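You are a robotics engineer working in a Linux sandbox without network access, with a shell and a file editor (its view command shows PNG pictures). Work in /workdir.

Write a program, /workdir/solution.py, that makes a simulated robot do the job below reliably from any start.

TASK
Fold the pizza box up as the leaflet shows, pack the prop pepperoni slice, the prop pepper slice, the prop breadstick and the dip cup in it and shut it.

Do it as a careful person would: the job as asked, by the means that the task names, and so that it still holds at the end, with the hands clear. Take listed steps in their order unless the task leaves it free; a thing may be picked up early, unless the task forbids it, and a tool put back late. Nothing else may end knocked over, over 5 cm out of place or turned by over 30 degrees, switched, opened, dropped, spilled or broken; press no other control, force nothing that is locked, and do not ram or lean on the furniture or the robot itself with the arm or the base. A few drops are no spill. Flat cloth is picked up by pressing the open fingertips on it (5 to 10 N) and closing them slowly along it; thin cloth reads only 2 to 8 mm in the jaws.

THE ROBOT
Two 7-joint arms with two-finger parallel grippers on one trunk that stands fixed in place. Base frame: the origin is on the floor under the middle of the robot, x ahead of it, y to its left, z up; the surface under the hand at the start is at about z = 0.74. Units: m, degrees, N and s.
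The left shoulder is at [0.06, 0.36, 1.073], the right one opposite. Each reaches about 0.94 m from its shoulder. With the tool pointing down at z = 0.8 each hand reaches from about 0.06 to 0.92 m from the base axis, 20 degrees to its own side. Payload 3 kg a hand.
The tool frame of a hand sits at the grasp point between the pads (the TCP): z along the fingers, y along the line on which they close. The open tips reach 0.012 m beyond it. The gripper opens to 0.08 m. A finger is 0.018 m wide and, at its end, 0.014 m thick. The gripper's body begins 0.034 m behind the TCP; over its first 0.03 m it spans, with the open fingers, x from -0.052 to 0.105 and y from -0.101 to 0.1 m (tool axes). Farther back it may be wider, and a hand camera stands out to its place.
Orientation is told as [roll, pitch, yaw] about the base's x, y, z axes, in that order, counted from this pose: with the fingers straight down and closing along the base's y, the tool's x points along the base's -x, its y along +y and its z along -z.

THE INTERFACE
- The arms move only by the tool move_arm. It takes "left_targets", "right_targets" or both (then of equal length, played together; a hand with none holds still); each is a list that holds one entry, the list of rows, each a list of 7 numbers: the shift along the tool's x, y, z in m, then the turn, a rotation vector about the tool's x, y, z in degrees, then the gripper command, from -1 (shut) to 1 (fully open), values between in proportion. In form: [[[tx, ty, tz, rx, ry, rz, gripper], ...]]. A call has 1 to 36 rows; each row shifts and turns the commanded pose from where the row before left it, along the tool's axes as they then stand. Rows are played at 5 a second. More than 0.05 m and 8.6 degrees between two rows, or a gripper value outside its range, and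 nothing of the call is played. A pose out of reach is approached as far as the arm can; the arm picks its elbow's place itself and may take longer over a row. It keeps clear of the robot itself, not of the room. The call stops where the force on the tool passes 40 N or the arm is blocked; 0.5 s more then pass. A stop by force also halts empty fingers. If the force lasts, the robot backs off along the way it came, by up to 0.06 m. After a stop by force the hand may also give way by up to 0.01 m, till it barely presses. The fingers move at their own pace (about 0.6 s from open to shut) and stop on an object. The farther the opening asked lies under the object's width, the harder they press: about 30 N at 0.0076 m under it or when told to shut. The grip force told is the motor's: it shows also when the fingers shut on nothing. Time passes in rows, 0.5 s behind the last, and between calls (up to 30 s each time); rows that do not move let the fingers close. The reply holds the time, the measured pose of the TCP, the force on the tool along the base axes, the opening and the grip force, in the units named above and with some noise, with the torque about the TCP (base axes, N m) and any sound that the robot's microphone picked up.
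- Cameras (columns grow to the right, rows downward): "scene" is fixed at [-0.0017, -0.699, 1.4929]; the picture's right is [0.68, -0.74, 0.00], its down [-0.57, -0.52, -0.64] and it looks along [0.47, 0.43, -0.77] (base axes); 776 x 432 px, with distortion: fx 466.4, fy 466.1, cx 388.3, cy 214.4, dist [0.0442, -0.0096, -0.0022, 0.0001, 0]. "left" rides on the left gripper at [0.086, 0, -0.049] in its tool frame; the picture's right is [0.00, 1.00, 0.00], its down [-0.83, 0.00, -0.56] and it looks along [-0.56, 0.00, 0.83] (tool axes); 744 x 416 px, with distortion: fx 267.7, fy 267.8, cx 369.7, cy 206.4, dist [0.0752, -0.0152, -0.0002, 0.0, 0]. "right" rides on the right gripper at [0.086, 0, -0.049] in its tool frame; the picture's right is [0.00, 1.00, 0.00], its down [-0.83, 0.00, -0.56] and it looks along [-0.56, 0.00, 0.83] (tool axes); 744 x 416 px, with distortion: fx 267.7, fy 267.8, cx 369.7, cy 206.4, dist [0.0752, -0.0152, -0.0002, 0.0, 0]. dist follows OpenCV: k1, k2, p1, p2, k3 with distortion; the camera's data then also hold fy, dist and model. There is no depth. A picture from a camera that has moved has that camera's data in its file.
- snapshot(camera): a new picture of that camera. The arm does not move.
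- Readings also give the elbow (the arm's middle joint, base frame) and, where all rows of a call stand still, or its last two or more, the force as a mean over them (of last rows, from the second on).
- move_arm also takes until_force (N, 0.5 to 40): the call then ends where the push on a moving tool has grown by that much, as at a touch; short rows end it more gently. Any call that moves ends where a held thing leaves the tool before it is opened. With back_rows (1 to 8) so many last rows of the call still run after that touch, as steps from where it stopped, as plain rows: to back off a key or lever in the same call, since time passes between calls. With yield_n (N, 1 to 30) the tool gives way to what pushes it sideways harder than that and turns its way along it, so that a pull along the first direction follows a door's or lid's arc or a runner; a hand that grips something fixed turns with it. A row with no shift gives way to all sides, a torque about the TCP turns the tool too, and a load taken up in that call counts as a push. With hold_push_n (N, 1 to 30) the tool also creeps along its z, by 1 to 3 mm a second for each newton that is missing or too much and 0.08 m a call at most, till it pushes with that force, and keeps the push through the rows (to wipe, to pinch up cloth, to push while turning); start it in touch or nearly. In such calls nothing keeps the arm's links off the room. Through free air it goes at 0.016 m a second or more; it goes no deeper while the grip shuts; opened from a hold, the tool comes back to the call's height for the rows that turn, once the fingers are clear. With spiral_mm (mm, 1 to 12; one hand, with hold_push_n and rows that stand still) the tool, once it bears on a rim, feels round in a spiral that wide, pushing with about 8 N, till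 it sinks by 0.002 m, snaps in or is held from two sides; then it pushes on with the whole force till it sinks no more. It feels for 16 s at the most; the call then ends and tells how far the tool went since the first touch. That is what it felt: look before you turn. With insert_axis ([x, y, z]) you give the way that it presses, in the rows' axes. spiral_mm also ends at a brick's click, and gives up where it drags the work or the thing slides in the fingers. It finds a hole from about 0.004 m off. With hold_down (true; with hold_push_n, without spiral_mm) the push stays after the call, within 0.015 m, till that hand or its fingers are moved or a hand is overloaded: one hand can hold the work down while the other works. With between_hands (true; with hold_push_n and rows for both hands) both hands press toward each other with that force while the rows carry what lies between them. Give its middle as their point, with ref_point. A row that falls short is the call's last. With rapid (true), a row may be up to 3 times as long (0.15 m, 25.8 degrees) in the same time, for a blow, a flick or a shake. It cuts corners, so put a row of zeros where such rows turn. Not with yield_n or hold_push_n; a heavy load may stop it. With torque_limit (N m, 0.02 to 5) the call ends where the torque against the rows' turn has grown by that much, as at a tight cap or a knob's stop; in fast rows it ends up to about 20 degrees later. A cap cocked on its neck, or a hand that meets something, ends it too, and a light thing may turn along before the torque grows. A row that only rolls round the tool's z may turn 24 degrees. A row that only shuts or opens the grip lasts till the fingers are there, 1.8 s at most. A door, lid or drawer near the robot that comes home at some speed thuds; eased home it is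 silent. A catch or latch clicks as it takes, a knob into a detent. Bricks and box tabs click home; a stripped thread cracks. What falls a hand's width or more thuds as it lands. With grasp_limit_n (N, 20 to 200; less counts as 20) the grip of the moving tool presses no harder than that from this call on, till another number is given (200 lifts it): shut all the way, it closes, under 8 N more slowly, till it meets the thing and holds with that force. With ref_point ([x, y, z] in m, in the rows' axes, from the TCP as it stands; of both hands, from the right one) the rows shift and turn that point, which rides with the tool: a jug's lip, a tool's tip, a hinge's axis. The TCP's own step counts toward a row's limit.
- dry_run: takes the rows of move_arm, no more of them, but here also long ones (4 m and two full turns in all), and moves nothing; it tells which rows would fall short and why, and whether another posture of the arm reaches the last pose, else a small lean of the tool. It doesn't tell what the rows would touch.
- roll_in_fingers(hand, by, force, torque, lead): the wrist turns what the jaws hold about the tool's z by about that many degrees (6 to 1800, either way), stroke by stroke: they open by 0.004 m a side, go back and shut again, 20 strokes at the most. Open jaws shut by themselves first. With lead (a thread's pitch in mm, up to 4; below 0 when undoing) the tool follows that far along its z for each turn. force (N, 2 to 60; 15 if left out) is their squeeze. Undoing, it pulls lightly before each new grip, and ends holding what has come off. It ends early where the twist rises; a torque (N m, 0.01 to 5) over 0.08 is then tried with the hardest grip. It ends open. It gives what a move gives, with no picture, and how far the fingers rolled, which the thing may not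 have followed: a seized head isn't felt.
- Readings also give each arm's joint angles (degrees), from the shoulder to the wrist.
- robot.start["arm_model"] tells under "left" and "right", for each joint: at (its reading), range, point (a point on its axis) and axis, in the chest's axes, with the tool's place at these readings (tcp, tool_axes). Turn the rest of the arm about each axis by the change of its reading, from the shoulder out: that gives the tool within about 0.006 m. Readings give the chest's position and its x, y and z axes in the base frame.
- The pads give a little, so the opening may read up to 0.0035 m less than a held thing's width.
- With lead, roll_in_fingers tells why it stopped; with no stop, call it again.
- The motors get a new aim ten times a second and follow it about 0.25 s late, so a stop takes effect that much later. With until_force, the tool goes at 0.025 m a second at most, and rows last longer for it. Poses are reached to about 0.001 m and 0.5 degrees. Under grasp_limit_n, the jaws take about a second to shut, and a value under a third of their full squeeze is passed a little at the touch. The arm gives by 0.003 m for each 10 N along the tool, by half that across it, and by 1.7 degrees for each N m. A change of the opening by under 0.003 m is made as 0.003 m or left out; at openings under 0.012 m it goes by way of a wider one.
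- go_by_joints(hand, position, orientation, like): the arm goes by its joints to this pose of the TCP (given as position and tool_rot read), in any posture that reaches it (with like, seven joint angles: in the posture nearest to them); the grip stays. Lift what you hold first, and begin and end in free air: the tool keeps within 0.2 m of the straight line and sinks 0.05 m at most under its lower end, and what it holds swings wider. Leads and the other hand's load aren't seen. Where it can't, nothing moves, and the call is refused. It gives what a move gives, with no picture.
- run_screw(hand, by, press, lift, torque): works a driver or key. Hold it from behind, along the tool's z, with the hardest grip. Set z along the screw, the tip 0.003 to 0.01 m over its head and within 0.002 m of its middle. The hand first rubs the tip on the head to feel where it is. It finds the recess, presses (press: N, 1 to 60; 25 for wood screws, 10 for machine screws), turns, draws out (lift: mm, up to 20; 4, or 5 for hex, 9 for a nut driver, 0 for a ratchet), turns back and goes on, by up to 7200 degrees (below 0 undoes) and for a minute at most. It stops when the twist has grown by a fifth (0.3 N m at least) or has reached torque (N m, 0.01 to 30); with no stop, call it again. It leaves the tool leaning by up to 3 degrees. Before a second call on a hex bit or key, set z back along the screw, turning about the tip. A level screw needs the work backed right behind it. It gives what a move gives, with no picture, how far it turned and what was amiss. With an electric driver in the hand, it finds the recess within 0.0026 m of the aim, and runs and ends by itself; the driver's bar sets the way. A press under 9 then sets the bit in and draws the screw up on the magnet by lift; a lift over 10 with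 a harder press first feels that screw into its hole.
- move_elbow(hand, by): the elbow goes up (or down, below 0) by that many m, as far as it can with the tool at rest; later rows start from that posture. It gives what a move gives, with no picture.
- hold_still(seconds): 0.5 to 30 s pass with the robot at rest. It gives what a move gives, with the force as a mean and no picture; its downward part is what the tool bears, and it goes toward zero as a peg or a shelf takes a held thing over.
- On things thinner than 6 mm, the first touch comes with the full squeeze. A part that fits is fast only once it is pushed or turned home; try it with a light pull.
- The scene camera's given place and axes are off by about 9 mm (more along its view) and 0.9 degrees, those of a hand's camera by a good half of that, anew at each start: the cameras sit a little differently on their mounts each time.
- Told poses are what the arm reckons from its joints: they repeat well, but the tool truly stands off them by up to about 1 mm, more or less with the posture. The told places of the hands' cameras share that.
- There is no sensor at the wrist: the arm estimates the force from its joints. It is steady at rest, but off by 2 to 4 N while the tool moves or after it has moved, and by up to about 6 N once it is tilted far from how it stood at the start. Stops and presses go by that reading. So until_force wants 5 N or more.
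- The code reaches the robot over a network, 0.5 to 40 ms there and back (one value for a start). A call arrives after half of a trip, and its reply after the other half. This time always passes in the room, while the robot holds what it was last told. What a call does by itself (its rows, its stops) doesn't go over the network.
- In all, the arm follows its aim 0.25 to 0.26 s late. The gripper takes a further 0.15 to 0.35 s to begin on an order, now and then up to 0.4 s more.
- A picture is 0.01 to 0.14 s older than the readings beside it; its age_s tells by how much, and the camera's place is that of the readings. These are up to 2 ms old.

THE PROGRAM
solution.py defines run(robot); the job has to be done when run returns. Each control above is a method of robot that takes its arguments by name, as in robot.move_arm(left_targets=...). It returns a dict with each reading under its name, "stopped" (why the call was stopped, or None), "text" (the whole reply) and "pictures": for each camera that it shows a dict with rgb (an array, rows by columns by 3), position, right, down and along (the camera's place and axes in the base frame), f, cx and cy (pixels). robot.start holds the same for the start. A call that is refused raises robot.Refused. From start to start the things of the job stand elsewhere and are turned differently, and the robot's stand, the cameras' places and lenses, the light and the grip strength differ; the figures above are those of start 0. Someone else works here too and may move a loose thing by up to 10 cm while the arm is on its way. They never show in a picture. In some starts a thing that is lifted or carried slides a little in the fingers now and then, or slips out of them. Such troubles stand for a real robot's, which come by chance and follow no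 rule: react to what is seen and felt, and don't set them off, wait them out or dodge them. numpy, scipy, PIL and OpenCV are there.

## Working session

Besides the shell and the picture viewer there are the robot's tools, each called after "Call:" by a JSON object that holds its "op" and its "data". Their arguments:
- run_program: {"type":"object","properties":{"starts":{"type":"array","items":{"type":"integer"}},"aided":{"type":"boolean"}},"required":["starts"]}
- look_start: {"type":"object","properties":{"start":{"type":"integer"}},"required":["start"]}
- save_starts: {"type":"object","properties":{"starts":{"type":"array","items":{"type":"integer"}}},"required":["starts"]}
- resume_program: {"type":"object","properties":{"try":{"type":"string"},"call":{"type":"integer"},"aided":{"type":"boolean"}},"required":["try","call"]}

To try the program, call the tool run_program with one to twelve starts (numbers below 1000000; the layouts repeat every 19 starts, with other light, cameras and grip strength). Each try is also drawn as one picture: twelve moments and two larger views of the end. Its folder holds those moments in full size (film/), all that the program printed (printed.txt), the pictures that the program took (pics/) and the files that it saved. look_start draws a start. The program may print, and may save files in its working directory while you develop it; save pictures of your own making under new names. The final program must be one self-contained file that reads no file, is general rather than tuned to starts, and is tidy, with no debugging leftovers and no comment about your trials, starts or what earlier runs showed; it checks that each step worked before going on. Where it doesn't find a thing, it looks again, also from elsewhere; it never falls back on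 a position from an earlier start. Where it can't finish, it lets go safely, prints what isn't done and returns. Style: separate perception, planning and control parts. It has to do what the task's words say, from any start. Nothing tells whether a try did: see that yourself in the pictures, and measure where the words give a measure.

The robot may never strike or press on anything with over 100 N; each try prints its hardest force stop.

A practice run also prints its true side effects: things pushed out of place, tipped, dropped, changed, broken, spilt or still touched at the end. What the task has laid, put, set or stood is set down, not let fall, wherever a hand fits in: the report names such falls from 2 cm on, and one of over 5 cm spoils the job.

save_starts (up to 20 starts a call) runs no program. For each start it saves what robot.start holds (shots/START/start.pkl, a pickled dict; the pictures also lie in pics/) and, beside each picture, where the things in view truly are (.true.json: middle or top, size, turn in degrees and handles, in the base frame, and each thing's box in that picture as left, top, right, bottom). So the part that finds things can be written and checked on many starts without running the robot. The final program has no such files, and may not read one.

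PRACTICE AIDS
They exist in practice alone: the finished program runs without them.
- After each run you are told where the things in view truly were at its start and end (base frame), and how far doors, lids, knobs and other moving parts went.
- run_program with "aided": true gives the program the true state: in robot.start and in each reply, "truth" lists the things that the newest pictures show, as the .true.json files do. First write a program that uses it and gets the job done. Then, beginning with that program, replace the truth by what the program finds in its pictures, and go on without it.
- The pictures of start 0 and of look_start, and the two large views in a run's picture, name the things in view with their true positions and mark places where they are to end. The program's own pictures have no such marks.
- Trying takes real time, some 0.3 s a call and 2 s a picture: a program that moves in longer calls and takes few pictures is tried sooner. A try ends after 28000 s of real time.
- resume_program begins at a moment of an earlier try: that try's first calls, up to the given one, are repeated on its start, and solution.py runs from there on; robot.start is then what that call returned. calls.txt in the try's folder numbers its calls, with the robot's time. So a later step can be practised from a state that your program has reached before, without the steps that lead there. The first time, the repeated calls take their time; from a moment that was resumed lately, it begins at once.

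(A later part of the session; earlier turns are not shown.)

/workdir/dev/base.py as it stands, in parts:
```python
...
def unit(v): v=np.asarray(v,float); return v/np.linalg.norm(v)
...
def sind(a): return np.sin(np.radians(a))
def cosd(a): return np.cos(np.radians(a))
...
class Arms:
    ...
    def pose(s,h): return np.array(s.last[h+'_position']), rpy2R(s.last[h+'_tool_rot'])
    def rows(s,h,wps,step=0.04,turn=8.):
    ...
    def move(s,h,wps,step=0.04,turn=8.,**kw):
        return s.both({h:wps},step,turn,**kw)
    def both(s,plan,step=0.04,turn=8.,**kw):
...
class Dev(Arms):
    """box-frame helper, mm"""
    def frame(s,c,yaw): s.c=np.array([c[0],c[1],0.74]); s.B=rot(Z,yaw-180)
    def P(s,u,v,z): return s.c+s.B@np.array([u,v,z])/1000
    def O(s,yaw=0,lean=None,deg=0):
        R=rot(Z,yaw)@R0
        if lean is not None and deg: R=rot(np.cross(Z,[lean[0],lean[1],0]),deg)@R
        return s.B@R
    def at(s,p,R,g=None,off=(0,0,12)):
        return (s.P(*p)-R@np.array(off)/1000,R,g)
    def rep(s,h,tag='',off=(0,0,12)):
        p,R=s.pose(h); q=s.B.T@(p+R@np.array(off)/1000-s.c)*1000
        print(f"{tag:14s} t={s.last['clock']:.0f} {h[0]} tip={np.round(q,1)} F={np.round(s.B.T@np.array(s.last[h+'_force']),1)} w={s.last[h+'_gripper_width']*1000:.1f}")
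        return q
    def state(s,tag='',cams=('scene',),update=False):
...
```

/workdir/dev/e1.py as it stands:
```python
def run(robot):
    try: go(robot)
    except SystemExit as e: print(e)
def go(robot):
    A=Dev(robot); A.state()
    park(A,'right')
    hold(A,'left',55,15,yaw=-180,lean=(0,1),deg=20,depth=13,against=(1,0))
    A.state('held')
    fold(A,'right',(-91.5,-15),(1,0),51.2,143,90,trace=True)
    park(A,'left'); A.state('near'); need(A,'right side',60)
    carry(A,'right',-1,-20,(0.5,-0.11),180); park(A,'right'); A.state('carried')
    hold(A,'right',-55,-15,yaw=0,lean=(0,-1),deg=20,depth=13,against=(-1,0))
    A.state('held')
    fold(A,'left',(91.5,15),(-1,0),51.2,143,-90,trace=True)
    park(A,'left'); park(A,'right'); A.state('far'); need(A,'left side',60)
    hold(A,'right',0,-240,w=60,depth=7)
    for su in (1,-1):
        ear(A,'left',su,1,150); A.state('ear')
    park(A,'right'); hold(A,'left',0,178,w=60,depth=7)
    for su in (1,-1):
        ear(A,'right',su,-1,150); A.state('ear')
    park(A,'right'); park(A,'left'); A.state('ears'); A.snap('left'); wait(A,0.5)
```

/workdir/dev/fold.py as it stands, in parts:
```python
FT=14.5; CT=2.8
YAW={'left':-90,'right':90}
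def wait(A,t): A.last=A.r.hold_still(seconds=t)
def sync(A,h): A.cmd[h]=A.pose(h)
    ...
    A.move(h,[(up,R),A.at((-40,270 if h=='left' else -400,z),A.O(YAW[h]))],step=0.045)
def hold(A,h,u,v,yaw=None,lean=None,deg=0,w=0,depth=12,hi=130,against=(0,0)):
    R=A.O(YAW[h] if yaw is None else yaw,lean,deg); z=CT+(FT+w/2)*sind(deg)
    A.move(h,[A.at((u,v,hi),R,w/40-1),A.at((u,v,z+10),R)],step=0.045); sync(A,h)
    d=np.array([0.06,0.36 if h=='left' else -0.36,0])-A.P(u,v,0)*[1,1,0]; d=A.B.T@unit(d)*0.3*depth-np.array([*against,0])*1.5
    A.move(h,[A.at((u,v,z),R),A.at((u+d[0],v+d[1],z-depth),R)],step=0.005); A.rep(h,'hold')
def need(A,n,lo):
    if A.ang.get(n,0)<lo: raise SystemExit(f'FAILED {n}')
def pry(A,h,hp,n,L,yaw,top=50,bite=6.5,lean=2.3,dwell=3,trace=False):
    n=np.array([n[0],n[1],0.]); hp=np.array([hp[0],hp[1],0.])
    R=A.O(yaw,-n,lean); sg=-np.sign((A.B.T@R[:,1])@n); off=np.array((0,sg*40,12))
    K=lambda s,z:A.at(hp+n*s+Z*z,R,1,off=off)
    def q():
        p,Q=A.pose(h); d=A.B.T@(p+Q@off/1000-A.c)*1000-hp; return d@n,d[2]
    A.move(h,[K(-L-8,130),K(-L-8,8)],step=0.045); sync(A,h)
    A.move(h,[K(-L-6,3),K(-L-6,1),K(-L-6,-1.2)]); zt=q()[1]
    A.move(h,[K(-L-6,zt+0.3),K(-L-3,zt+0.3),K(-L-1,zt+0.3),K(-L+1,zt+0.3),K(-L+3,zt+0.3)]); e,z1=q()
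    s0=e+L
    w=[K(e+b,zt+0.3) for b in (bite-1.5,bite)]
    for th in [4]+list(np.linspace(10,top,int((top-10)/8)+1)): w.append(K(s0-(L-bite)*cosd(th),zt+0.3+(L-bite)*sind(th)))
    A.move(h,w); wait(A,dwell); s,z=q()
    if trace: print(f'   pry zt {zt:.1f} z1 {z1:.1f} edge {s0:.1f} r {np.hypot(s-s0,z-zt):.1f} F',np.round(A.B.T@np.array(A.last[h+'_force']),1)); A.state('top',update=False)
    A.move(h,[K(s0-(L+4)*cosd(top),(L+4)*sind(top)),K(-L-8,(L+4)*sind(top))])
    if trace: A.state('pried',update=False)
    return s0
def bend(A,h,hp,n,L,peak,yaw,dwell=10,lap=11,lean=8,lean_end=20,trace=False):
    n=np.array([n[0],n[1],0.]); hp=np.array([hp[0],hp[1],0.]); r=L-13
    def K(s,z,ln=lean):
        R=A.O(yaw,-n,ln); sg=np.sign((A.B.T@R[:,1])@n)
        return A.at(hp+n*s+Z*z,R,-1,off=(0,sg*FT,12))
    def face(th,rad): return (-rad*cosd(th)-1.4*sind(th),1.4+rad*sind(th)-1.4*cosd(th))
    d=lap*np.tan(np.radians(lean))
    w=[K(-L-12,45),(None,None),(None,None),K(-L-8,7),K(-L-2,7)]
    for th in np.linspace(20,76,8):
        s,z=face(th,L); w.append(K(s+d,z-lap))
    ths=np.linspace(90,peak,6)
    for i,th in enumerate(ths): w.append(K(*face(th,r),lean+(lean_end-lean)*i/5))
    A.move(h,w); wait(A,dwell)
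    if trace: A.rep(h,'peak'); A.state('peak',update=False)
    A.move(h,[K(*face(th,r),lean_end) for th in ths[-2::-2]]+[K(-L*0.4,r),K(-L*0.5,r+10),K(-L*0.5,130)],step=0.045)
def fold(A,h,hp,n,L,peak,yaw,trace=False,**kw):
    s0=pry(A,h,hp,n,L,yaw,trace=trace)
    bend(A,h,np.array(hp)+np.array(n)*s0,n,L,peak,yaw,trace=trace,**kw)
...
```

```bash
cd /workdir; cat >> dev/fold.py <<'E'
import re,time
def dry(A,plan):
    n=max(len(w) for w in plan.values()); kw={}
    for h,w in plan.items():
        p,R=A.cmd[h]; rows=[]
        for wp in list(w)+[None]*(n-len(w)):
            q,Q=(p,R) if wp is None else wp[:2]
            g=1 if wp is None or len(wp)<3 or wp[2] is None else wp[2]
            rows.append([float(x) for x in (*(R.T@(q-p)),*np.degrees(Rot.from_matrix(R.T@Q).as_rotvec()),g)]); p,R=q,Q
        kw[h+'_targets']=[rows]
    return A.r.dry_run(**kw)
def pushpath(A,hp,n,L,yaw,peak=143):
    n=np.array([n[0],n[1],0.]); hp=np.array([hp[0],hp[1],0.])
    def K(s,z,ln,pad):
        R=A.O(yaw,-n,ln); sg=np.sign((A.B.T@R[:,1])@n)
        return A.at(hp+n*s+Z*z,R,1 if pad else -1,off=(0,-sg*40 if pad else sg*FT,12))
    r=L-13
    return [K(-L-8,130,2.3,1),K(-L+6,0,2.3,1),K(-(L-6)*cosd(50),35,2.3,1),K(-L,7,8,0),K(0,r,8,0),K(-r*cosd(peak),r*sind(peak),20,0)]
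E
cat > dev/e2.py <<'E'
def run(robot):
    A=Dev(robot); A.state()
    A.both({'left':[A.at((0,270,170),A.O(-90))],'right':[A.at((-40,-300,170),A.O(90))]})
    t=time.time(); first=True
    for hu,hv,lean,deg in [(55,15,(0,1),20),(55,30,(0,1),20),(70,30,(0,1),20),(55,30,(1,0),15),(55,30,(1,0),25),(70,30,(1,0),25),(55,30,(1,1),25),(70,15,(1,1),28)]:
        line=f'{hu},{hv} {lean} {deg}: '
        for pv in (-15,-30,-45,-60):
            R=A.O(-178,lean,deg)
            r=dry(A,{'left':[A.at((hu,hv,130),R,-1),A.at((hu,hv,3),R,-1)],'right':[None,None]+pushpath(A,(-91.5,pv),(1,0),51.2,90)})
            if first: print({k:v for k,v in r.items() if k!='pictures'}); first=False
            line+=f' {pv}:'+','.join(f'{a}/{float(b)*1000:.0f}' for a,b in re.findall(r'row (\d+)[^;]*; short by ([\d.]+)',r['text']))
        print(line)
    print(time.time()-t)
E
cat dev/base.py dev/fold.py dev/e2.py > solution.py
```

```text
(no output)
```

Call:
{"op": "run_program", "data": {"starts": [4], "aided": true}}

```text
start 4: the program ran to its end; ended at 4 s after 34 calls; force stops 0; side effects: none; picture: runs/035_start4/film.png
truly, at the start (base frame, m): pizza box middle [0.577, -0.093, 0.741], turned 178.0 degrees; prop pepperoni slice middle [0.571, 0.389, 0.751], turned 32.0 degrees; pizza box inside top [0.577, -0.095, 0.743], turned 178.0 degrees; prop pepper slice middle [0.692, 0.187, 0.751], turned -151.0 degrees; prop breadstick middle [0.502, 0.203, 0.751], turned -101.0 degrees; dip cup middle [0.365, 0.243, 0.753], turned 131.0 degrees; pizza box right side middle [0.46, -0.09, 0.741], turned to 0.0 degrees (shut 90.0, open 0.0); pizza box right back ear middle [0.457, -0.211, 0.741], turned to 0.0 degrees (shut 90.0, open 0.0); pizza box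 back wall middle [0.574, -0.215, 0.741], turned to -0.0 degrees (shut 90.0, open 0.0); pizza box right front ear middle [0.463, 0.033, 0.741], turned to -0.0 degrees (shut 90.0, open 0.0); pizza box front wall middle [0.58, 0.029, 0.741], turned to -0.0 degrees (shut 90.0, open 0.0); pizza box right lid wing middle [0.463, -0.333, 0.741], turned to 0.0 degrees (shut 90.0, open 0.0); pizza box left side middle [0.694, -0.096, 0.741], turned to 0.0 degrees (shut 90.0, open 0.0); pizza box lid middle [0.57, -0.332, 0.741], turned to 0.0 degrees (shut 90.0, open 0.0); pizza box left back ear middle [0.691, -0.218, 0.741], turned to 0.0 degrees (shut 90.0, open 0.0); pizza box wall top middle [0.581, 0.058, 0.741], turned to -0.0 degrees (shut 90.0, open 0.0)
truly, at the end (base frame, m): pizza box middle [0.577, -0.093, 0.741], turned 178.0 degrees; prop pepperoni slice middle [0.571, 0.389, 0.751], turned 32.0 degrees; pizza box inside top [0.577, -0.095, 0.743], turned 178.0 degrees; prop pepper slice middle [0.692, 0.187, 0.751], turned -151.0 degrees; prop breadstick middle [0.502, 0.203, 0.751], turned -101.0 degrees; pizza box lid flap middle [0.567, -0.444, 0.741], turned to 0.0 degrees (shut 90.0, open 0.0); pizza box lid middle [0.57, -0.332, 0.741], turned to 0.0 degrees (shut 90.0, open 0.0); pizza box right lid wing middle [0.463, -0.333, 0.741], turned to 0.0 degrees (shut 90.0, open 0.0); pizza box inner wall middle [0.582, 0.087, 0.741], turned to 0.0 degrees (shut 90.0, open 0.0); pizza box wall top middle [0.581, 0.058, 0.741], turned to -0.0 degrees (shut 90.0, open 0.0); pizza box front wall middle [0.58, 0.029, 0.741], turned to -0.0 degrees (shut 90.0, open 0.0); pizza box left lid wing middle [0.677, -0.338, 0.741], turned to 0.0 degrees (shut 90.0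, open 0.0); pizza box back wall middle [0.574, -0.215, 0.741], turned to -0.0 degrees (shut 90.0, open 0.0); pizza box left front ear middle [0.697, 0.026, 0.741], turned to -0.0 degrees (shut 90.0, open 0.0); pizza box right front ear middle [0.463, 0.033, 0.741], turned to -0.0 degrees (shut 90.0, open 0.0); pizza box right back ear middle [0.457, -0.211, 0.741], turned to 0.0 degrees (shut 90.0, open 0.0)
truly, parts that move: pizza box right side turns from 90 (shut) to 0 (open) degrees: 0 at the start, 0 to 0 on the way, 0 at the end; pizza box right back ear turns from 90 (shut) to 0 (open) degrees: 0 at the start, 0 to 0 on the way, 0 at the end; pizza box back wall turns from 90 (shut) to 0 (open) degrees: -0 at the start, -0 to -0 on the way, -0 at the end; pizza box right front ear turns from 90 (shut) to 0 (open) degrees: -0 at the start, -0 to -0 on the way, -0 at the end; pizza box front wall turns from 90 (shut) to 0 (open) degrees: -0 at the start, -0 to -0 on the way, -0 at the end; pizza box right lid wing turns from 90 (shut) to 0 (open) degrees: 0 at the start, 0 to 0 on the way, 0 at the end; pizza box left side turns from 90 (shut) to 0 (open) degrees: 0 at the start, 0 to 0 on the way, 0 at the end; pizza box lid turns from 90 (shut) to 0 (open) degrees: 0 at the start, 0 to 0 on the way, 0 at the end
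753], 'size': [0.046, 0.046, 0.026], 'yaw': 131.0, 'tilt': 0, 'foot_top_z': [0.74, 0.766]}, {'name': 'pizza box lid flap', 'centre': [0.567, -0.444, 0.741], 'handles': [[0.567, -0.458, 0.741]], 'moves': 'turns', 'axis': [-1.0, 0.03, 0.0], 'pivot': [0.568, -0.423, 0.741], 'now': 0.0, 'shut_open': [90.0, 0.0]}, {'name': 'pizza box lid', 'centre': [0.57, -0.332, 0.741], 'moves': 'turns', 'axis': [-1.0, 0.03, 0.0], 'pivot': [0.573, -0.24, 0.741], 'now': 0.0, 'shut_open': [90.0, 0.0]}, {'name': 'pizza box right lid wing', 'centre': [0.463, -0.333, 0.741], 'handles': [[0.448, -0.344, 0.741]], 'moves': 'turns', 'axis': [0.03, 1.0, 0.0], 'pivot': [0.483, -0.33, 0.741], 'now': 0.0, 'shut_open': [90.0, 0.0]}, {'name': 'pizza box inner wall', 'centre': [0.582, 0.087, 0.741], 'handles': [[0.582, 0.104, 0.741]], 'moves': 'turns', 'axis': [1.0, -0.03, 0.0], 'pivot': [0.581, 0.061, 0.741], 'now': 0.0, 'shut_open': [90.0, 0.0]}, {'name': 'pizza box wall top', 'centre': [0.581, 0.058, 0.741], 'moves': 'turns', 'axis': [1.0, -0.03, 0.0], 'pivot': [0.581, 0.055, 0.741], 'now': -0.0, 'shut_open': [90.0, 0.0]}, {'name': 'pizza box front wall', 'centre': [0.58, 0.029, 0.741], 'moves': 'turns', 'axis': [1.0, -0.03, 0.0], 'pivot': [0.58, 0.004, 0.741], 'now': -0.0, 'shut_open': [90.0, 0.0]}, {'name': 'pizza box left lid wing', 'centre': [0.677, -0.338, 0.741], 'handles': [[0.692, -0.351, 0.741]], 'moves': 'turns', 'axis': [-0.03, -1.0, 0.0], 'pivot': [0.657, -0.335, 0.741], 'now': 0.0, 'shut_open': [90.0, 0.0]}, {'name': 'pizza box back wall', 'centre': [0.574, -0.215, 0.741], 'moves': 'turns', 'axis': [-1.0, 0.03, 0.0], 'pivot': [0.574, -0.189, 0.741], 'now': -0.0, 'shut_open': [90.0, 0.0]}, {'name': 'pizza box left front ear', 'centre': [0.697, 0.026, 0.741], 'handles': [[0.688, 0.049, 0.741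]], 'moves': 'turns', 'axis': [1.0, -0.03, 0.0], 'pivot': [0.697, -0.003, 0.741], 'now': -0.0, 'shut_open': [90.0, 0.0]}, {'name': 'pizza box right front ear', 'centre': [0.463, 0.033, 0.741], 'handles': [[0.468, 0.055, 0.741]], 'moves': 'turns', 'axis': [1.0, -0.03, 0.0], 'pivot': [0.462, 0.004, 0.741], 'now': -0.0, 'shut_open': [90.0, 0.0]}]}
55,15 (0, 1) 20:  -15:3/6 -30: -45: -60:
55,30 (0, 1) 20:  -15: -30: -45: -60:
70,30 (0, 1) 20:  -15: -30: -45: -60:
55,30 (1, 0) 15:  -15:3/42 -30:3/25 -45:3/8 -60:
55,30 (1, 0) 25:  -15: -30: -45: -60:
70,30 (1, 0) 25:  -15:2/64 -30:2/64 -45:2/64 -60:2/64
55,30 (1, 1) 25:  -15: -30: -45: -60:
70,15 (1, 1) 28:  -15: -30: -45: -60:
16.893796682357788
```

```bash
cd /workdir; sed -i "s/hold(A,'left',55,15,yaw=-180,lean=(0,1),deg=20/hold(A,'left',55,22,yaw=-180,lean=(0,1),deg=24/; s/hold(A,'right',-55,-15,yaw=0,lean=(0,-1),deg=20/hold(A,'right',-55,-22,yaw=0,lean=(0,-1),deg=24/; s/(-91.5,-15)/(-91.5,-25)/; s/(91.5,15)/(91.5,25)/" dev/e1.py
sed -i "s/w=\[K(-L-12,45),(None,None),(None,None),K(-L-8,7),K(-L-2,7)\]/w=[K(-L-12,45),(None,None),K(-L-10,22),K(-L-8,13),K(-L-6,9),K(-L-2,8)]/" dev/fold.py
cat dev/base.py dev/fold.py dev/e1.py > solution.py
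```

```text
(no output)
```

Call:
{"op": "run_program", "data": {"starts": [4], "aided": true}}

```text
start 4: the program ran to its end; ended at 46 s after 19 calls; force stops 1, the hardest at 40 N; side effects: none; picture: runs/036_start4/film.png
truly, at the start (base frame, m): pizza box middle [0.577, -0.093, 0.741], turned 178.0 degrees; prop pepperoni slice middle [0.571, 0.389, 0.751], turned 32.0 degrees; pizza box inside top [0.577, -0.095, 0.743], turned 178.0 degrees; prop pepper slice middle [0.692, 0.187, 0.751], turned -151.0 degrees; prop breadstick middle [0.502, 0.203, 0.751], turned -101.0 degrees; dip cup middle [0.365, 0.243, 0.753], turned 131.0 degrees; pizza box right side middle [0.46, -0.09, 0.741], turned to 0.0 degrees (shut 90.0, open 0.0); pizza box right back ear middle [0.457, -0.211, 0.741], turned to 0.0 degrees (shut 90.0, open 0.0); pizza box back wall middle [0.574, -0.215, 0.741], turned to -0.0 degrees (shut 90.0, open 0.0); pizza box right front ear middle [0.463, 0.033, 0.741], turned to -0.0 degrees (shut 90.0, open 0.0); pizza box front wall middle [0.58, 0.029, 0.741], turned to -0.0 degrees (shut 90.0, open 0.0); pizza box right lid wing middle [0.463, -0.333, 0.741], turned to 0.0 degrees (shut 90.0, open 0.0); pizza box left side middle [0.694, -0.096, 0.741], turned to 0.0 degrees (shut 90.0, open 0.0); pizza box lid middle [0.57, -0.332, 0.741], turned to 0.0 degrees (shut 90.0, open 0.0); pizza box left back ear middle [0.691, -0.218, 0.741], turned to 0.0 degrees (shut 90.0, open 0.0); pizza box wall top middle [0.581, 0.058, 0.741], turned to -0.0 degrees (shut 90.0, open 0.0)
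truly, at the end (base frame, m): pizza box middle [0.578, -0.091, 0.741], turned 179.0 degrees; prop pepperoni slice middle [0.571, 0.389, 0.751], turned 32.0 degrees; pizza box inside top [0.578, -0.093, 0.743], turned 179.0 degrees; prop pepper slice middle [0.692, 0.187, 0.751], turned -151.0 degrees; prop breadstick middle [0.502, 0.203, 0.751], turned -101.0 degrees; dip cup middle [0.365, 0.243, 0.753], turned 131.0 degrees; pizza box right side middle [0.461, -0.09, 0.742], turned to 0.1 degrees (shut 90.0, open 0.0); pizza box right back ear middle [0.46, -0.211, 0.742], turned to 0.0 degrees (shut 90.0, open 0.0); pizza box right front ear middle [0.463, 0.033, 0.742], turned to 0.0 degrees (shut 90.0, open 0.0); pizza box inner wall middle [0.581, 0.088, 0.742], turned to -0.0 degrees (shut 90.0, open 0.0); pizza box wall top middle [0.581, 0.06, 0.742], turned to -0.0 degrees (shut 90.0, open 0.0); pizza box back wall middle [0.577, -0.214, 0.741], turned to -0.0 degrees (shut 90.0, open 0.0); pizza box front wall middle [0.58, 0.031, 0.742], turned to 0.1 degrees (shut 90.0, open 0.0); pizza box right lid wing middle [0.468, -0.333, 0.741], turned to 0.0 degrees (shut 90.0, open 0.0); pizza box left front ear middle [0.697, 0.029, 0.742], turned to 0.0 degrees (shut 90.0, open 0.0); pizza box left side middle [0.696, -0.093, 0.742], turned to 0.1 degrees (shut 90.0, open 0.0)
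truly, parts that move: pizza box right side turns from 90 (shut) to 0 (open) degrees: 0 at the start, 0 to 0.1 on the way, 0.1 at the end; pizza box right back ear turns from 90 (shut) to 0 (open) degrees: 0 at the start, 0 to 0 on the way, 0 at the end; pizza box back wall turns from 90 (shut) to 0 (open) degrees: -0 at the start, -0 to -0 on the way, -0 at the end; pizza box right front ear turns from 90 (shut) to 0 (open) degrees: -0 at the start, -0 to -0 on the way, 0 at the end; pizza box front wall turns from 90 (shut) to 0 (open) degrees: -0 at the start, -0 to 0.2 on the way, 0.1 at the end; pizza box right lid wing turns from 90 (shut) to 0 (open) degrees: 0 at the start, 0 to 0 on the way, 0 at the end; pizza box left side turns from 90 (shut) to 0 (open) degrees: 0 at the start, 0 to 0.1 on the way, 0.1 at the end; pizza box lid turns from 90 (shut) to 0 (open) degrees: 0 at the start, 0 to 0 on the way, 0 at the end
   [] 
hold           t=11 l tip=[54.6 22.2  7.1] F=[ 5.6 -3.9 20.8] w=0.0
   [held]  | moved -0.2 0.1 0.0
   !! ['right'] stopped in row 3 (left hand): the force on the tool passed its limit at 40 N (the readings are from after the stop); the commanded pose is now the measured one
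   pry zt 0.3 z1 0.7 edge 0.0 r 50.5 F [-0.4  0.1  0.1]
   [top]  | moved 2.0 1.0 0.8
   [pried]  | moved 2.0 1.0 0.8
peak           t=39 r tip=[-76.4 -24.9  20.8] F=[0.5 0.6 0.6] w=0.0
   [peak]  | moved 2.0 1.1 0.8
   [near]  | moved 1.7 1.3 0.7
FAILED right side
```

```bash
cd /workdir; python3 - <<'E'
s=open('/workdir/dev/e1.py').read()
s=s.replace("deg=24,","deg=24,w=16,").replace("55,22","55,16").replace("-55,-22","-55,-16")
open('/workdir/dev/e1.py','w').write(s)
E
cat dev/base.py dev/fold.py dev/e1.py > solution.py; grep hold dev/e1.py
```

```text
    hold(A,'left',55,16,yaw=-180,lean=(0,1),deg=24,w=16,depth=13,against=(1,0))
    hold(A,'right',-55,-16,yaw=0,lean=(0,-1),deg=24,w=16,depth=13,against=(-1,0))
    hold(A,'right',0,-240,w=60,depth=7)
    park(A,'right'); hold(A,'left',0,178,w=60,depth=7)
```

Call:
{"op": "run_program", "data": {"starts": [4], "aided": true}}

```text
start 4: the program ran to its end; ended at 43 s after 19 calls; force stops 1, the hardest at 40 N; side effects: none; picture: runs/037_start4/film.png
truly, at the start (base frame, m): pizza box middle [0.577, -0.093, 0.741], turned 178.0 degrees; prop pepperoni slice middle [0.571, 0.389, 0.751], turned 32.0 degrees; pizza box inside top [0.577, -0.095, 0.743], turned 178.0 degrees; prop pepper slice middle [0.692, 0.187, 0.751], turned -151.0 degrees; prop breadstick middle [0.502, 0.203, 0.751], turned -101.0 degrees; dip cup middle [0.365, 0.243, 0.753], turned 131.0 degrees; pizza box right side middle [0.46, -0.09, 0.741], turned to 0.0 degrees (shut 90.0, open 0.0); pizza box right back ear middle [0.457, -0.211, 0.741], turned to 0.0 degrees (shut 90.0, open 0.0); pizza box back wall middle [0.574, -0.215, 0.741], turned to -0.0 degrees (shut 90.0, open 0.0); pizza box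 right front ear middle [0.463, 0.033, 0.741], turned to -0.0 degrees (shut 90.0, open 0.0); pizza box front wall middle [0.58, 0.029, 0.741], turned to -0.0 degrees (shut 90.0, open 0.0); pizza box right lid wing middle [0.463, -0.333, 0.741], turned to 0.0 degrees (shut 90.0, open 0.0); pizza box left side middle [0.694, -0.096, 0.741], turned to 0.0 degrees (shut 90.0, open 0.0); pizza box lid middle [0.57, -0.332, 0.741], turned to 0.0 degrees (shut 90.0, open 0.0); pizza box left back ear middle [0.691, -0.218, 0.741], turned to 0.0 degrees (shut 90.0, open 0.0); pizza box wall top middle [0.581, 0.058, 0.741], turned to -0.0 degrees (shut 90.0, open 0.0)
truly, at the end (base frame, m): pizza box middle [0.579, -0.093, 0.741], turned 179.0 degrees; prop pepperoni slice middle [0.571, 0.389, 0.751], turned 32.0 degrees; pizza box inside top [0.579, -0.095, 0.743], turned 179.0 degrees; prop pepper slice middle [0.692, 0.187, 0.751], turned -151.0 degrees; prop breadstick middle [0.502, 0.203, 0.751], turned -101.0 degrees; dip cup middle [0.365, 0.243, 0.753], turned 131.0 degrees; pizza box right side middle [0.462, -0.091, 0.742], turned to 0.1 degrees (shut 90.0, open 0.0); pizza box right back ear middle [0.461, -0.213, 0.742], turned to 0.1 degrees (shut 90.0, open 0.0); pizza box right front ear middle [0.464, 0.031, 0.742], turned to 0.0 degrees (shut 90.0, open 0.0); pizza box inner wall middle [0.582, 0.087, 0.742], turned to -0.0 degrees (shut 90.0, open 0.0); pizza box back wall middle [0.578, -0.215, 0.741], turned to -0.0 degrees (shut 90.0, open 0.0); pizza box wall top middle [0.582, 0.058, 0.742], turned to -0.0 degrees (shut 90.0, open 0.0); pizza box front wall middle [0.581, 0.029, 0.742], turned to 0.2 degrees (shut 90.0, open 0.0); pizza box right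 lid wing middle [0.469, -0.334, 0.742], turned to 0.0 degrees (shut 90.0, open 0.0); pizza box left front ear middle [0.698, 0.028, 0.742], turned to 0.0 degrees (shut 90.0, open 0.0); pizza box left side middle [0.697, -0.095, 0.742], turned to 0.1 degrees (shut 90.0, open 0.0)
truly, parts that move: pizza box right side turns from 90 (shut) to 0 (open) degrees: 0 at the start, 0 to 0.1 on the way, 0.1 at the end; pizza box right back ear turns from 90 (shut) to 0 (open) degrees: 0 at the start, 0 to 0.1 on the way, 0.1 at the end; pizza box back wall turns from 90 (shut) to 0 (open) degrees: -0 at the start, -0 to -0 on the way, -0 at the end; pizza box right front ear turns from 90 (shut) to 0 (open) degrees: -0 at the start, -0 to -0 on the way, 0 at the end; pizza box front wall turns from 90 (shut) to 0 (open) degrees: -0 at the start, -0 to 0.2 on the way, 0.2 at the end; pizza box right lid wing turns from 90 (shut) to 0 (open) degrees: 0 at the start, 0 to 0 on the way, 0 at the end; pizza box left side turns from 90 (shut) to 0 (open) degrees: 0 at the start, 0 to 0.1 on the way, 0.1 at the end; pizza box lid turns from 90 (shut) to 0 (open) degrees: 0 at the start, 0 to 0 on the way, 0 at the end
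   [] 
hold           t=11 l tip=[55.4 15.9 10.8] F=[ 3.8 -3.2 18.6] w=14.4
   [held]  | moved 0.1 -0.1 0.0
   !! ['right'] stopped in row 2 (left hand): the force on the tool passed its limit at 40 N (the readings are from after the stop); the commanded pose is now the measured one
   pry zt 0.4 z1 0.8 edge 0.4 r 50.5 F [-0.2 -0.1  0.2]
   [top]  | moved 2.6 0.5 0.7
   [pried]  | moved 2.6 0.5 0.7
peak           t=38 r tip=[-75.4 -25.4  20.5] F=[ 0.4  1.1 -0.3] w=0.0
   [peak]  | moved 2.4 0.1 0.7
   [near]  | moved 2.5 -0.2 0.7
FAILED right side
```

```bash
cd /workdir; cat > dev/e2.py <<'E'
def run(robot):
    A=Dev(robot); A.state(); A.both({'left':[A.at((0,270,170),A.O(-90))],'right':[A.at((-140,-200,170),A.O(90))]})
    h='right'; e=-142.7
    for name,u,v,kw,pv in [('B',55,16,dict(lean=(0,1),deg=24,w=16),-25),('A',45,30,dict(lean=(1,0),deg=25,w=80),-20),('D',50,10,dict(lean=(1,1),deg=25,w=16),-25)]:
      for step in (0.5,1.5):
        A.state(quiet=True)
        R=A.O(-178,kw['lean'],kw['deg']); w=kw['w']; Rb=A.B.T@R
        z=CT+abs(Rb[2,1])*(FT+w/2)+abs(Rb[2,0])*6
        A.move('left',[A.at((u,v,60),R,w/40-1),A.at((u,v,z+8),R)]); sync(A,'left')
        A.move('left',[A.at((u,v,z),R),A.at((u-4,v+3,z-15),R)],step=0.005)
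        Fl=lambda:np.round(A.B.T@np.array(A.last['left_force'])).astype(int)
        line=f'{name} step{step} F{Fl()}:'
        Rr=A.O(90,(-1,0),2.3); off=(0,-np.sign((A.B.T@Rr[:,1])[0])*40,12)
        K=lambda b,z:A.at((e+b,pv,z),Rr,1,off=off)
        A.move(h,[K(-8,40),K(-8,8)]); sync(A,h); A.move(h,[K(-6,3),K(-5,0.8),K(-2,0.8),K(0,0.8)]); b=0
        for nb in (4.5,7.5,10.5,13.5):
            A.move(h,[K(x,0.8) for x in np.arange(b+step,nb+0.01,step)]); b=nb
            p,Q=A.pose(h); q=A.B.T@(p+Q@np.array(off)/1000-A.c)*1000
            line+=f" |b{b} u{q[0]-e:.1f} N{-(A.B.T@np.array(A.last['right_force']))[0]:.0f} {Fl()}"
            if A.last['stopped']: line+=' STOP'; break
        print(line)
        A.move(h,[K(-8,3),K(-8,40)]); A.move('left',[A.at((u,v,z+8),R),A.at((u,v,60),R)],step=0.01)
E
cat dev/base.py dev/fold.py dev/e2.py > solution.py
```

```text
(no output)
```

Call:
{"op": "run_program", "data": {"starts": [4], "aided": true}}

```text
start 4: the program ran to its end; ended at 88 s after 65 calls; force stops 2, the hardest at 40 N; side effects: none; picture: runs/038_start4/film.png
truly, at the start (base frame, m): pizza box middle [0.577, -0.093, 0.741], turned 178.0 degrees; prop pepperoni slice middle [0.571, 0.389, 0.751], turned 32.0 degrees; pizza box inside top [0.577, -0.095, 0.743], turned 178.0 degrees; prop pepper slice middle [0.692, 0.187, 0.751], turned -151.0 degrees; prop breadstick middle [0.502, 0.203, 0.751], turned -101.0 degrees; dip cup middle [0.365, 0.243, 0.753], turned 131.0 degrees; pizza box right side middle [0.46, -0.09, 0.741], turned to 0.0 degrees (shut 90.0, open 0.0); pizza box right back ear middle [0.457, -0.211, 0.741], turned to 0.0 degrees (shut 90.0, open 0.0); pizza box back wall middle [0.574, -0.215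, 0.741], turned to -0.0 degrees (shut 90.0, open 0.0); pizza box right front ear middle [0.463, 0.033, 0.741], turned to -0.0 degrees (shut 90.0, open 0.0); pizza box front wall middle [0.58, 0.029, 0.741], turned to -0.0 degrees (shut 90.0, open 0.0); pizza box right lid wing middle [0.463, -0.333, 0.741], turned to 0.0 degrees (shut 90.0, open 0.0); pizza box left side middle [0.694, -0.096, 0.741], turned to 0.0 degrees (shut 90.0, open 0.0); pizza box lid middle [0.57, -0.332, 0.741], turned to 0.0 degrees (shut 90.0, open 0.0); pizza box left back ear middle [0.691, -0.218, 0.741], turned to 0.0 degrees (shut 90.0, open 0.0); pizza box wall top middle [0.581, 0.058, 0.741], turned to -0.0 degrees (shut 90.0, open 0.0)
truly, at the end (base frame, m): pizza box middle [0.591, -0.09, 0.742], turned -176.0 degrees; prop pepperoni slice middle [0.571, 0.389, 0.751], turned 32.0 degrees; pizza box inside top [0.592, -0.092, 0.743], turned -176.0 degrees; prop pepper slice middle [0.692, 0.187, 0.751], turned -151.0 degrees; prop breadstick middle [0.502, 0.203, 0.751], turned -101.0 degrees; dip cup middle [0.365, 0.243, 0.753], turned 131.0 degrees; pizza box right side middle [0.475, -0.098, 0.742], turned to 0.8 degrees (shut 90.0, open 0.0); pizza box left side middle [0.708, -0.082, 0.742], turned to 0.4 degrees (shut 90.0, open 0.0); pizza box right back ear middle [0.483, -0.22, 0.742], turned to 0.2 degrees (shut 90.0, open 0.0); pizza box front wall middle [0.583, 0.032, 0.742], turned to 0.1 degrees (shut 90.0, open 0.0); pizza box left front ear middle [0.7, 0.04, 0.742], turned to 0.2 degrees (shut 90.0, open 0.0); pizza box right front ear middle [0.466, 0.024, 0.742], turned to 0.0 degrees (shut 90.0, open 0.0); pizza box back wall middle [0.6, -0.212, 0.742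], turned to -0.0 degrees (shut 90.0, open 0.0); pizza box wall top middle [0.581, 0.061, 0.742], turned to -0.0 degrees (shut 90.0, open 0.0); pizza box left back ear middle [0.716, -0.204, 0.742], turned to 0.4 degrees (shut 90.0, open 0.0); pizza box inner wall middle [0.579, 0.089, 0.742], turned to -0.0 degrees (shut 90.0, open 0.0)
truly, parts that move: pizza box right side turns from 90 (shut) to 0 (open) degrees: 0 at the start, 0 to 1.1 on the way, 0.8 at the end; pizza box right back ear turns from 90 (shut) to 0 (open) degrees: 0 at the start, 0 to 0.2 on the way, 0.2 at the end; pizza box back wall turns from 90 (shut) to 0 (open) degrees: -0 at the start, -0 to 0.1 on the way, -0 at the end; pizza box right front ear turns from 90 (shut) to 0 (open) degrees: -0 at the start, -0 to -0 on the way, 0 at the end; pizza box front wall turns from 90 (shut) to 0 (open) degrees: -0 at the start, -0 to 0.2 on the way, 0.1 at the end; pizza box right lid wing turns from 90 (shut) to 0 (open) degrees: 0 at the start, 0 to 0 on the way, -0 at the end; pizza box left side turns from 90 (shut) to 0 (open) degrees: 0 at the start, 0 to 0.4 on the way, 0.4 at the end; pizza box lid turns from 90 (shut) to 0 (open) degrees: 0 at the start, 0 to 0 on the way, 0 at the end
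   [] 
B step0.5 F[-1 -3 25]: |b4.5 u1.5 N10 [ 2 -2 23] |b7.5 u3.3 N13 [ 5 -2 23] |b10.5 u4.9 N16 [ 7 -1 21] |b13.5 u6.7 N18 [10 -1 20]
   !! ['right'] stopped in row 2 (left hand): the force on the tool passed its limit at 40 N (the readings are from after the stop); the commanded pose is now the measured one
B step1.5 F[ 0 -4 23]: |b4.5 u0.3 N11 [ 0 -3 22] |b7.5 u2.0 N0 [-3  1  5] STOP
A step0.5 F[-1  0 29]: |b4.5 u1.1 N11 [ 0  0 29] |b7.5 u2.8 N14 [ 1 -1 28] |b10.5 u4.6 N17 [ 3  0 26] |b13.5 u6.5 N20 [ 7  0 25]
   !! ['right'] stopped in row 2 (left hand): the force on the tool passed its limit at 40 N (the readings are from after the stop); the commanded pose is now the measured one
A step1.5 F[-5  2 31]: |b4.5 u1.1 N9 [-4  1 30] |b7.5 u2.2 N14 [-1  0 28] |b10.5 u4.3 N1 [-1  3  4] STOP
D step0.5 F[ 1 -1 26]: |b4.5 u0.6 N11 [ 1 -1 26] |b7.5 u1.4 N17 [ 2 -1 25] |b10.5 u3.6 N18 [ 3 -2 23] |b13.5 u6.8 N18 [ 5 -1 21]
D step1.5 F[ 1 -2 25]: |b4.5 u0.6 N9 [ 1 -1 25] |b7.5 u0.9 N16 [ 2 -2 24] |b10.5 u3.5 N18 [ 4 -2 23] |b13.5 u5.8 N21 [ 4 -2 21]
```

```bash
cd /workdir
python3 - <<'E'
s=open('/workdir/dev/fold.py').read()
i=s.index('def hold('); j=s.index('def need(')
s=s[:i]+'''def hold(A,h,u,v,yaw=None,lean=None,deg=0,w=0,force=27,hi=130,against=(0,0)):
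    R=A.O(YAW[h] if yaw is None else yaw,lean,deg); Rb=A.B.T@R; z=CT+abs(Rb[2,1])*(FT+w/2)+abs(Rb[2,0])*6
    A.move(h,[A.at((u,v,hi),R,w/40-1),A.at((u,v,z+10),R)],step=0.045); sync(A,h)
    d=np.array([0.06,0.36 if h=='left' else -0.36,0])-A.P(u,v,0)*[1,1,0]; d=A.B.T@unit(d)*0.3-Z
    p=np.array([u,v,z]); dep=min(10,force*0.45)
    A.move(h,[A.at(p+Z*3,R),A.at(p,R),A.at(p+d*dep,R),(None,None)],step=0.004)
    dep+=np.clip((force-A.last[h+'_force'][2])*0.5,-3,7)
    A.move(h,[A.at(p+d*dep,R),A.at(p+d*dep-np.array([*against,0])*2.5,R)],step=0.0013); A.rep(h,'hold')
'''+s[j:]
i=s.index('def pry('); j=s.index('def bend(')
s=s[:i]+'''def pry(A,h,hp,n,L,yaw,bite=5.5,lean=2.3,trace=False):
    n=np.array([n[0],n[1],0.]); hp=np.array([hp[0],hp[1],0.])
    R=A.O(yaw,-n,lean); sg=-np.sign((A.B.T@R[:,1])@n); off=np.array((0,sg*40,12))
    K=lambda s,z:A.at(hp+n*s+Z*z,R,1,off=off)
    def q():
        p,Q=A.pose(h); d=A.B.T@(p+Q@off/1000-A.c)*1000-hp; return d@n,d[2]
    A.move(h,[K(-L-8,130),K(-L-8,20),K(-L-8,8)],step=0.045); sync(A,h)
    A.move(h,[K(-L-6,3),K(-L-6,1),K(-L-6,-1.2)]); zt=q()[1]; z0=zt+0.4
    A.move(h,[K(-L+b,z0) for b in (-6,-4,-2,-1,0,1,2,3)]); e,z1=q()
    s0=e+L-0.2
    for top,lap,b,dwell in ((32,0,bite,4),(55,5,bite-2,2)):
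        if lap: w=[K(s0-L-5,15),K(s0-L-5,6),K(s0-L-4,z0+1)]+[K(s0-L+x,z0+0.5) for x in np.arange(-1,b+.1,0.9)]
        else: w=[K(s0-L+x,z0) for x in np.linspace(3-s0,b,5)[1:]]
        for th in [2,5]+list(np.linspace(10,top,int((top-10)/7)+1)): w.append(K(s0-(L-b)*cosd(th),max(z0+.5,z0+(L-b)*sind(th)-lap*min(1,th/20))))
        A.move(h,w); wait(A,dwell); s,z=q()
        if trace: print(f'   pry zt {zt:.1f} z1 {z1:.1f} edge {s0:.1f} r {np.hypot(s-s0,z-zt):.1f} F',np.round(A.B.T@np.array(A.last[h+'_force']),1)); A.state('top',update=False)
        A.move(h,[K(s0-(L+4)*cosd(top),(L+4)*sind(top)),K(-L-8,(L+4)*sind(top))])
        if trace: A.state('pried',update=False)
    return s0
'''+s[j:]
open('/workdir/dev/fold.py','w').write(s)
s=open('/workdir/dev/e1.py').read()
s=s.replace("depth=13,","").replace("depth=7","force=15").replace("55,16","55,14").replace("-55,-16","-55,-14")
open('/workdir/dev/e1.py','w').write(s)
E
cat dev/base.py dev/fold.py dev/e1.py > solution.py
```

```text
(no output)
```

Call:
{"op": "run_program", "data": {"starts": [4], "aided": true}}

```text
start 4: the program ran to its end; ended at 120 s after 54 calls; force stops 0; side effects: none; picture: runs/039_start4/film.png
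truly, at the start (base frame, m): pizza box middle [0.577, -0.093, 0.741], turned 178.0 degrees; prop pepperoni slice middle [0.571, 0.389, 0.751], turned 32.0 degrees; pizza box inside top [0.577, -0.095, 0.743], turned 178.0 degrees; prop pepper slice middle [0.692, 0.187, 0.751], turned -151.0 degrees; prop breadstick middle [0.502, 0.203, 0.751], turned -101.0 degrees; dip cup middle [0.365, 0.243, 0.753], turned 131.0 degrees; pizza box right side middle [0.46, -0.09, 0.741], turned to 0.0 degrees (shut 90.0, open 0.0); pizza box right back ear middle [0.457, -0.211, 0.741], turned to 0.0 degrees (shut 90.0, open 0.0); pizza box back wall middle [0.574, -0.215, 0.741], turned to -0.0 degrees (shut 90.0, open 0.0); pizza box right front ear middle [0.463, 0.033, 0.741], turned to -0.0 degrees (shut 90.0, open 0.0); pizza box front wall middle [0.58, 0.029, 0.741], turned to -0.0 degrees (shut 90.0, open 0.0); pizza box right lid wing middle [0.463, -0.333, 0.741], turned to 0.0 degrees (shut 90.0, open 0.0); pizza box left side middle [0.694, -0.096, 0.741], turned to 0.0 degrees (shut 90.0, open 0.0); pizza box lid middle [0.57, -0.332, 0.741], turned to 0.0 degrees (shut 90.0, open 0.0); pizza box left back ear middle [0.691, -0.218, 0.741], turned to 0.0 degrees (shut 90.0, open 0.0); pizza box wall top middle [0.581, 0.058, 0.741], turned to -0.0 degrees (shut 90.0, open 0.0)
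truly, at the end (base frame, m): pizza box middle [0.497, -0.111, 0.741], turned -180.0 degrees; prop pepperoni slice middle [0.571, 0.389, 0.751], turned 32.0 degrees; pizza box inside top [0.497, -0.113, 0.743], turned -180.0 degrees; prop pepper slice middle [0.692, 0.187, 0.751], turned -151.0 degrees; prop breadstick middle [0.502, 0.203, 0.751], turned -101.0 degrees; dip cup middle [0.365, 0.243, 0.753], turned 131.0 degrees; pizza box lid flap middle [0.497, -0.463, 0.741], turned to -0.0 degrees (shut 90.0, open 0.0); pizza box lid middle [0.497, -0.35, 0.742], turned to -0.0 degrees (shut 90.0, open 0.0); pizza box inner wall middle [0.497, 0.069, 0.742], turned to 0.0 degrees (shut 90.0, open 0.0); pizza box right lid wing middle [0.39, -0.354, 0.742], turned to 0.1 degrees (shut 90.0, open 0.0); pizza box wall top middle [0.497, 0.04, 0.742], turned to 0.0 degrees (shut 90.0, open 0.0); pizza box right front ear middle [0.401, 0.011, 0.767], turned to -0.9 degrees (shut 90.0, open 0.0); pizza box front wall middle [0.497, 0.011, 0.742], turned to 0.0 degrees (shut 90.0, open 0.0); pizza box left lid wing middle [0.604, -0.354, 0.742], turned to 0.0 degrees (shut 90.0, open 0.0); pizza box left front ear middle [0.614, 0.012, 0.742], turned to 0.0 degrees (shut 90.0, open 0.0); pizza box back wall middle [0.497, -0.233, 0.742], turned to 0.0 degrees (shut 90.0, open 0.0)
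truly, parts that move: pizza box right side turns from 90 (shut) to 0 (open) degrees: 0 at the start, 0 to 136.7 on the way, 80.9 at the end; pizza box right back ear turns from 90 (shut) to 0 (open) degrees: 0 at the start, -4.3 to 0 on the way, -0.9 at the end; pizza box back wall turns from 90 (shut) to 0 (open) degrees: -0 at the start, -0 to 0.1 on the way, 0 at the end; pizza box right front ear turns from 90 (shut) to 0 (open) degrees: -0 at the start, -4.3 to -0 on the way, -0.9 at the end; pizza box front wall turns from 90 (shut) to 0 (open) degrees: -0 at the start, -0 to -0 on the way, 0 at the end; pizza box right lid wing turns from 90 (shut) to 0 (open) degrees: 0 at the start, 0 to 0.2 on the way, 0.1 at the end; pizza box left side turns from 90 (shut) to 0 (open) degrees: 0 at the start, 0 to 0.1 on the way, 0.1 at the end; pizza box lid turns from 90 (shut) to 0 (open) degrees: 0 at the start, 0 to 0 on the way, -0 at the end
   [] 
hold           t=13 l tip=[55.2 14.7 10.3] F=[ 3.3 -1.7 23.4] w=14.2
   [held]  | moved 0.2 -0.2 0.0
   pry zt 0.5 z1 0.7 edge 0.2 r 49.0 F [-12.3  -2.7   0.9]
   [top] NearS=27 | moved 1.7 -0.3 0.8
   [pried] NearS=10 | moved 1.7 -0.0 0.8
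   pry zt 0.5 z1 0.7 edge 0.2 r 45.0 F [-6.3 -0.8  0.3]
   [top] NearS=53 | moved 1.3 -0.1 0.9
   [pried] NearS=26 | moved 1.2 -0.1 0.9
peak           t=51 r tip=[-75.7 -24.3  23. ] F=[-3.6 -1.   6.8] w=0.0
   [peak] NearBE=-4 NearFE=-4 NearS=137 | moved 1.2 0.0 1.0
   [near] NearS=81 | moved -2.2 0.8 1.3
grip           t=59 r tip=[-93.5 -20.2  25.6] F=[-0.3 -0.7  1.3] w=2.6
   [carried]  | moved -2.0 0.0 -0.0
hold           t=72 r tip=[-55.6 -15.7   8.3] F=[-0.6  2.8 27.3] w=14.1
   [held] NearS=81 | moved -0.2 -0.1 -0.1
   !! ['left'] left hand out of reach, approached as far as the arm can: row 9 (row 9: the arm would meet the other arm; short by 0.023 m and 0.0 degrees)
   !! ['left'] left hand out of reach, approached as far as the arm can: row 1 (row 1: the arm would meet the other arm; short by 0.038 m and 0.0 degrees)
   !! ['left'] left hand out of reach, approached as far as the arm can: row 7 (row 7: the arm would meet the other arm; short by 0.004 m and 0.0 degrees)
   pry zt 79.5 z1 160.5 edge -2.3 r 95.6 F [ 0.1 -0.3 -0.1]
   [top] NearS=81 | moved 0.0 -0.0 -0.0
   !! ['left'] left hand out of reach, approached as far as the arm can: row 2 (row 2: the arm would meet the other arm; short by 0.025 m and 0.0 degrees)
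   [pried] NearS=81 | moved 0.0 -0.0 -0.0
   !! ['left'] left hand out of reach, approached as far as the arm can: row 14 (row 14: the arm would meet the other arm; short by 0.004 m and 0.0 degrees)
   pry zt 79.5 z1 160.5 edge -2.3 r 96.8 F [-0.3 -1.3  1. ]
   [top] NearS=81 | moved 0.0 -0.2 0.0
   [pried] NearS=81 | moved 0.0 -0.2 0.0
peak           t=111 l tip=[101.1  25.3  69.1] F=[-0.2  0.7  1.4] w=0.0
   [peak] NearS=81 | moved 0.1 -0.2 0.0
   [far]  | moved -0.8 -0.9 0.1
FAILED left side
```

```bash
cd /workdir; sed -n 22,36p runs/039_start4/calls.txt; ls runs/039_start4/film
```

```text
22 50.9 s snapshot
23 53.1 s move_arm
24 56.6 s move_arm
25 56.7 s snapshot
26 59.0 s move_arm
27 60.3 s move_arm
28 62.3 s move_arm
29 65.0 s move_arm
30 65.0 s snapshot
31 68.6 s move_arm
32 70.5 s move_arm
33 72.2 s move_arm
34 72.3 s snapshot
35 76.8 s move_arm
36 77.6 s move_arm
00_0s.png
01_13s.png
02_27s.png
03_34s.png
04_51s.png
05_57s.png
06_65s.png
07_78s.png
08_88s.png
09_96s.png
10_111s.png
11_120s.png
```

View /workdir/runs/039_start4/film/07_78s.png

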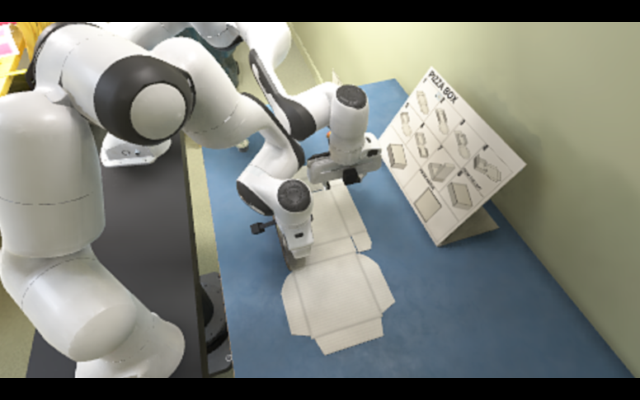

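```bash
cd /workdir; cat > dev/e2.py <<'E'
def run(robot):
    A=Dev(robot); A.state(); A.frame((0.498,-0.11),180)
    for h in ('left','right'): print(h,A.last[h+'_joint angles'],A.last[h+'_elbow'])
    for hh,hy,ph,py,sg in (('right',0,'left',-90,1),('left',0,'right',90,-1)):
      for hu,hv,lean,deg in [(-58,-20,(0,-1),0),(-55,-14,(0,-1),12),(-55,-14,(0,-1),24),(-55,-30,(0,-1),24),(-50,-14,(-1,-1),20),(-45,-20,(-1,0),12)]:
        line=f'{hh} {hu},{hv} {lean} {deg}: '
        for pv in (25,40,55,70):
            R=A.O(hy,(lean[0],lean[1]*sg),deg)
            r=dry(A,{hh:[A.at((hu,hv*sg,130),R,-.6),A.at((hu,hv*sg,3),R,-.6)],ph:[None,None]+pushpath(A,(91.5,pv*sg),(-1,0),51.2,py)})
            line+=f' {pv}:'+','.join(f'{a}/{float(b)*1000:.0f}' for a,b in re.findall(r'row (\d+)[^;]*; short by ([\d.]+)',r['text']))
        print(line)
    print(r['text'][:600]); print([k for k in r])
E
cat dev/base.py dev/fold.py dev/e2.py > solution.py
```

```text
(no output)
```

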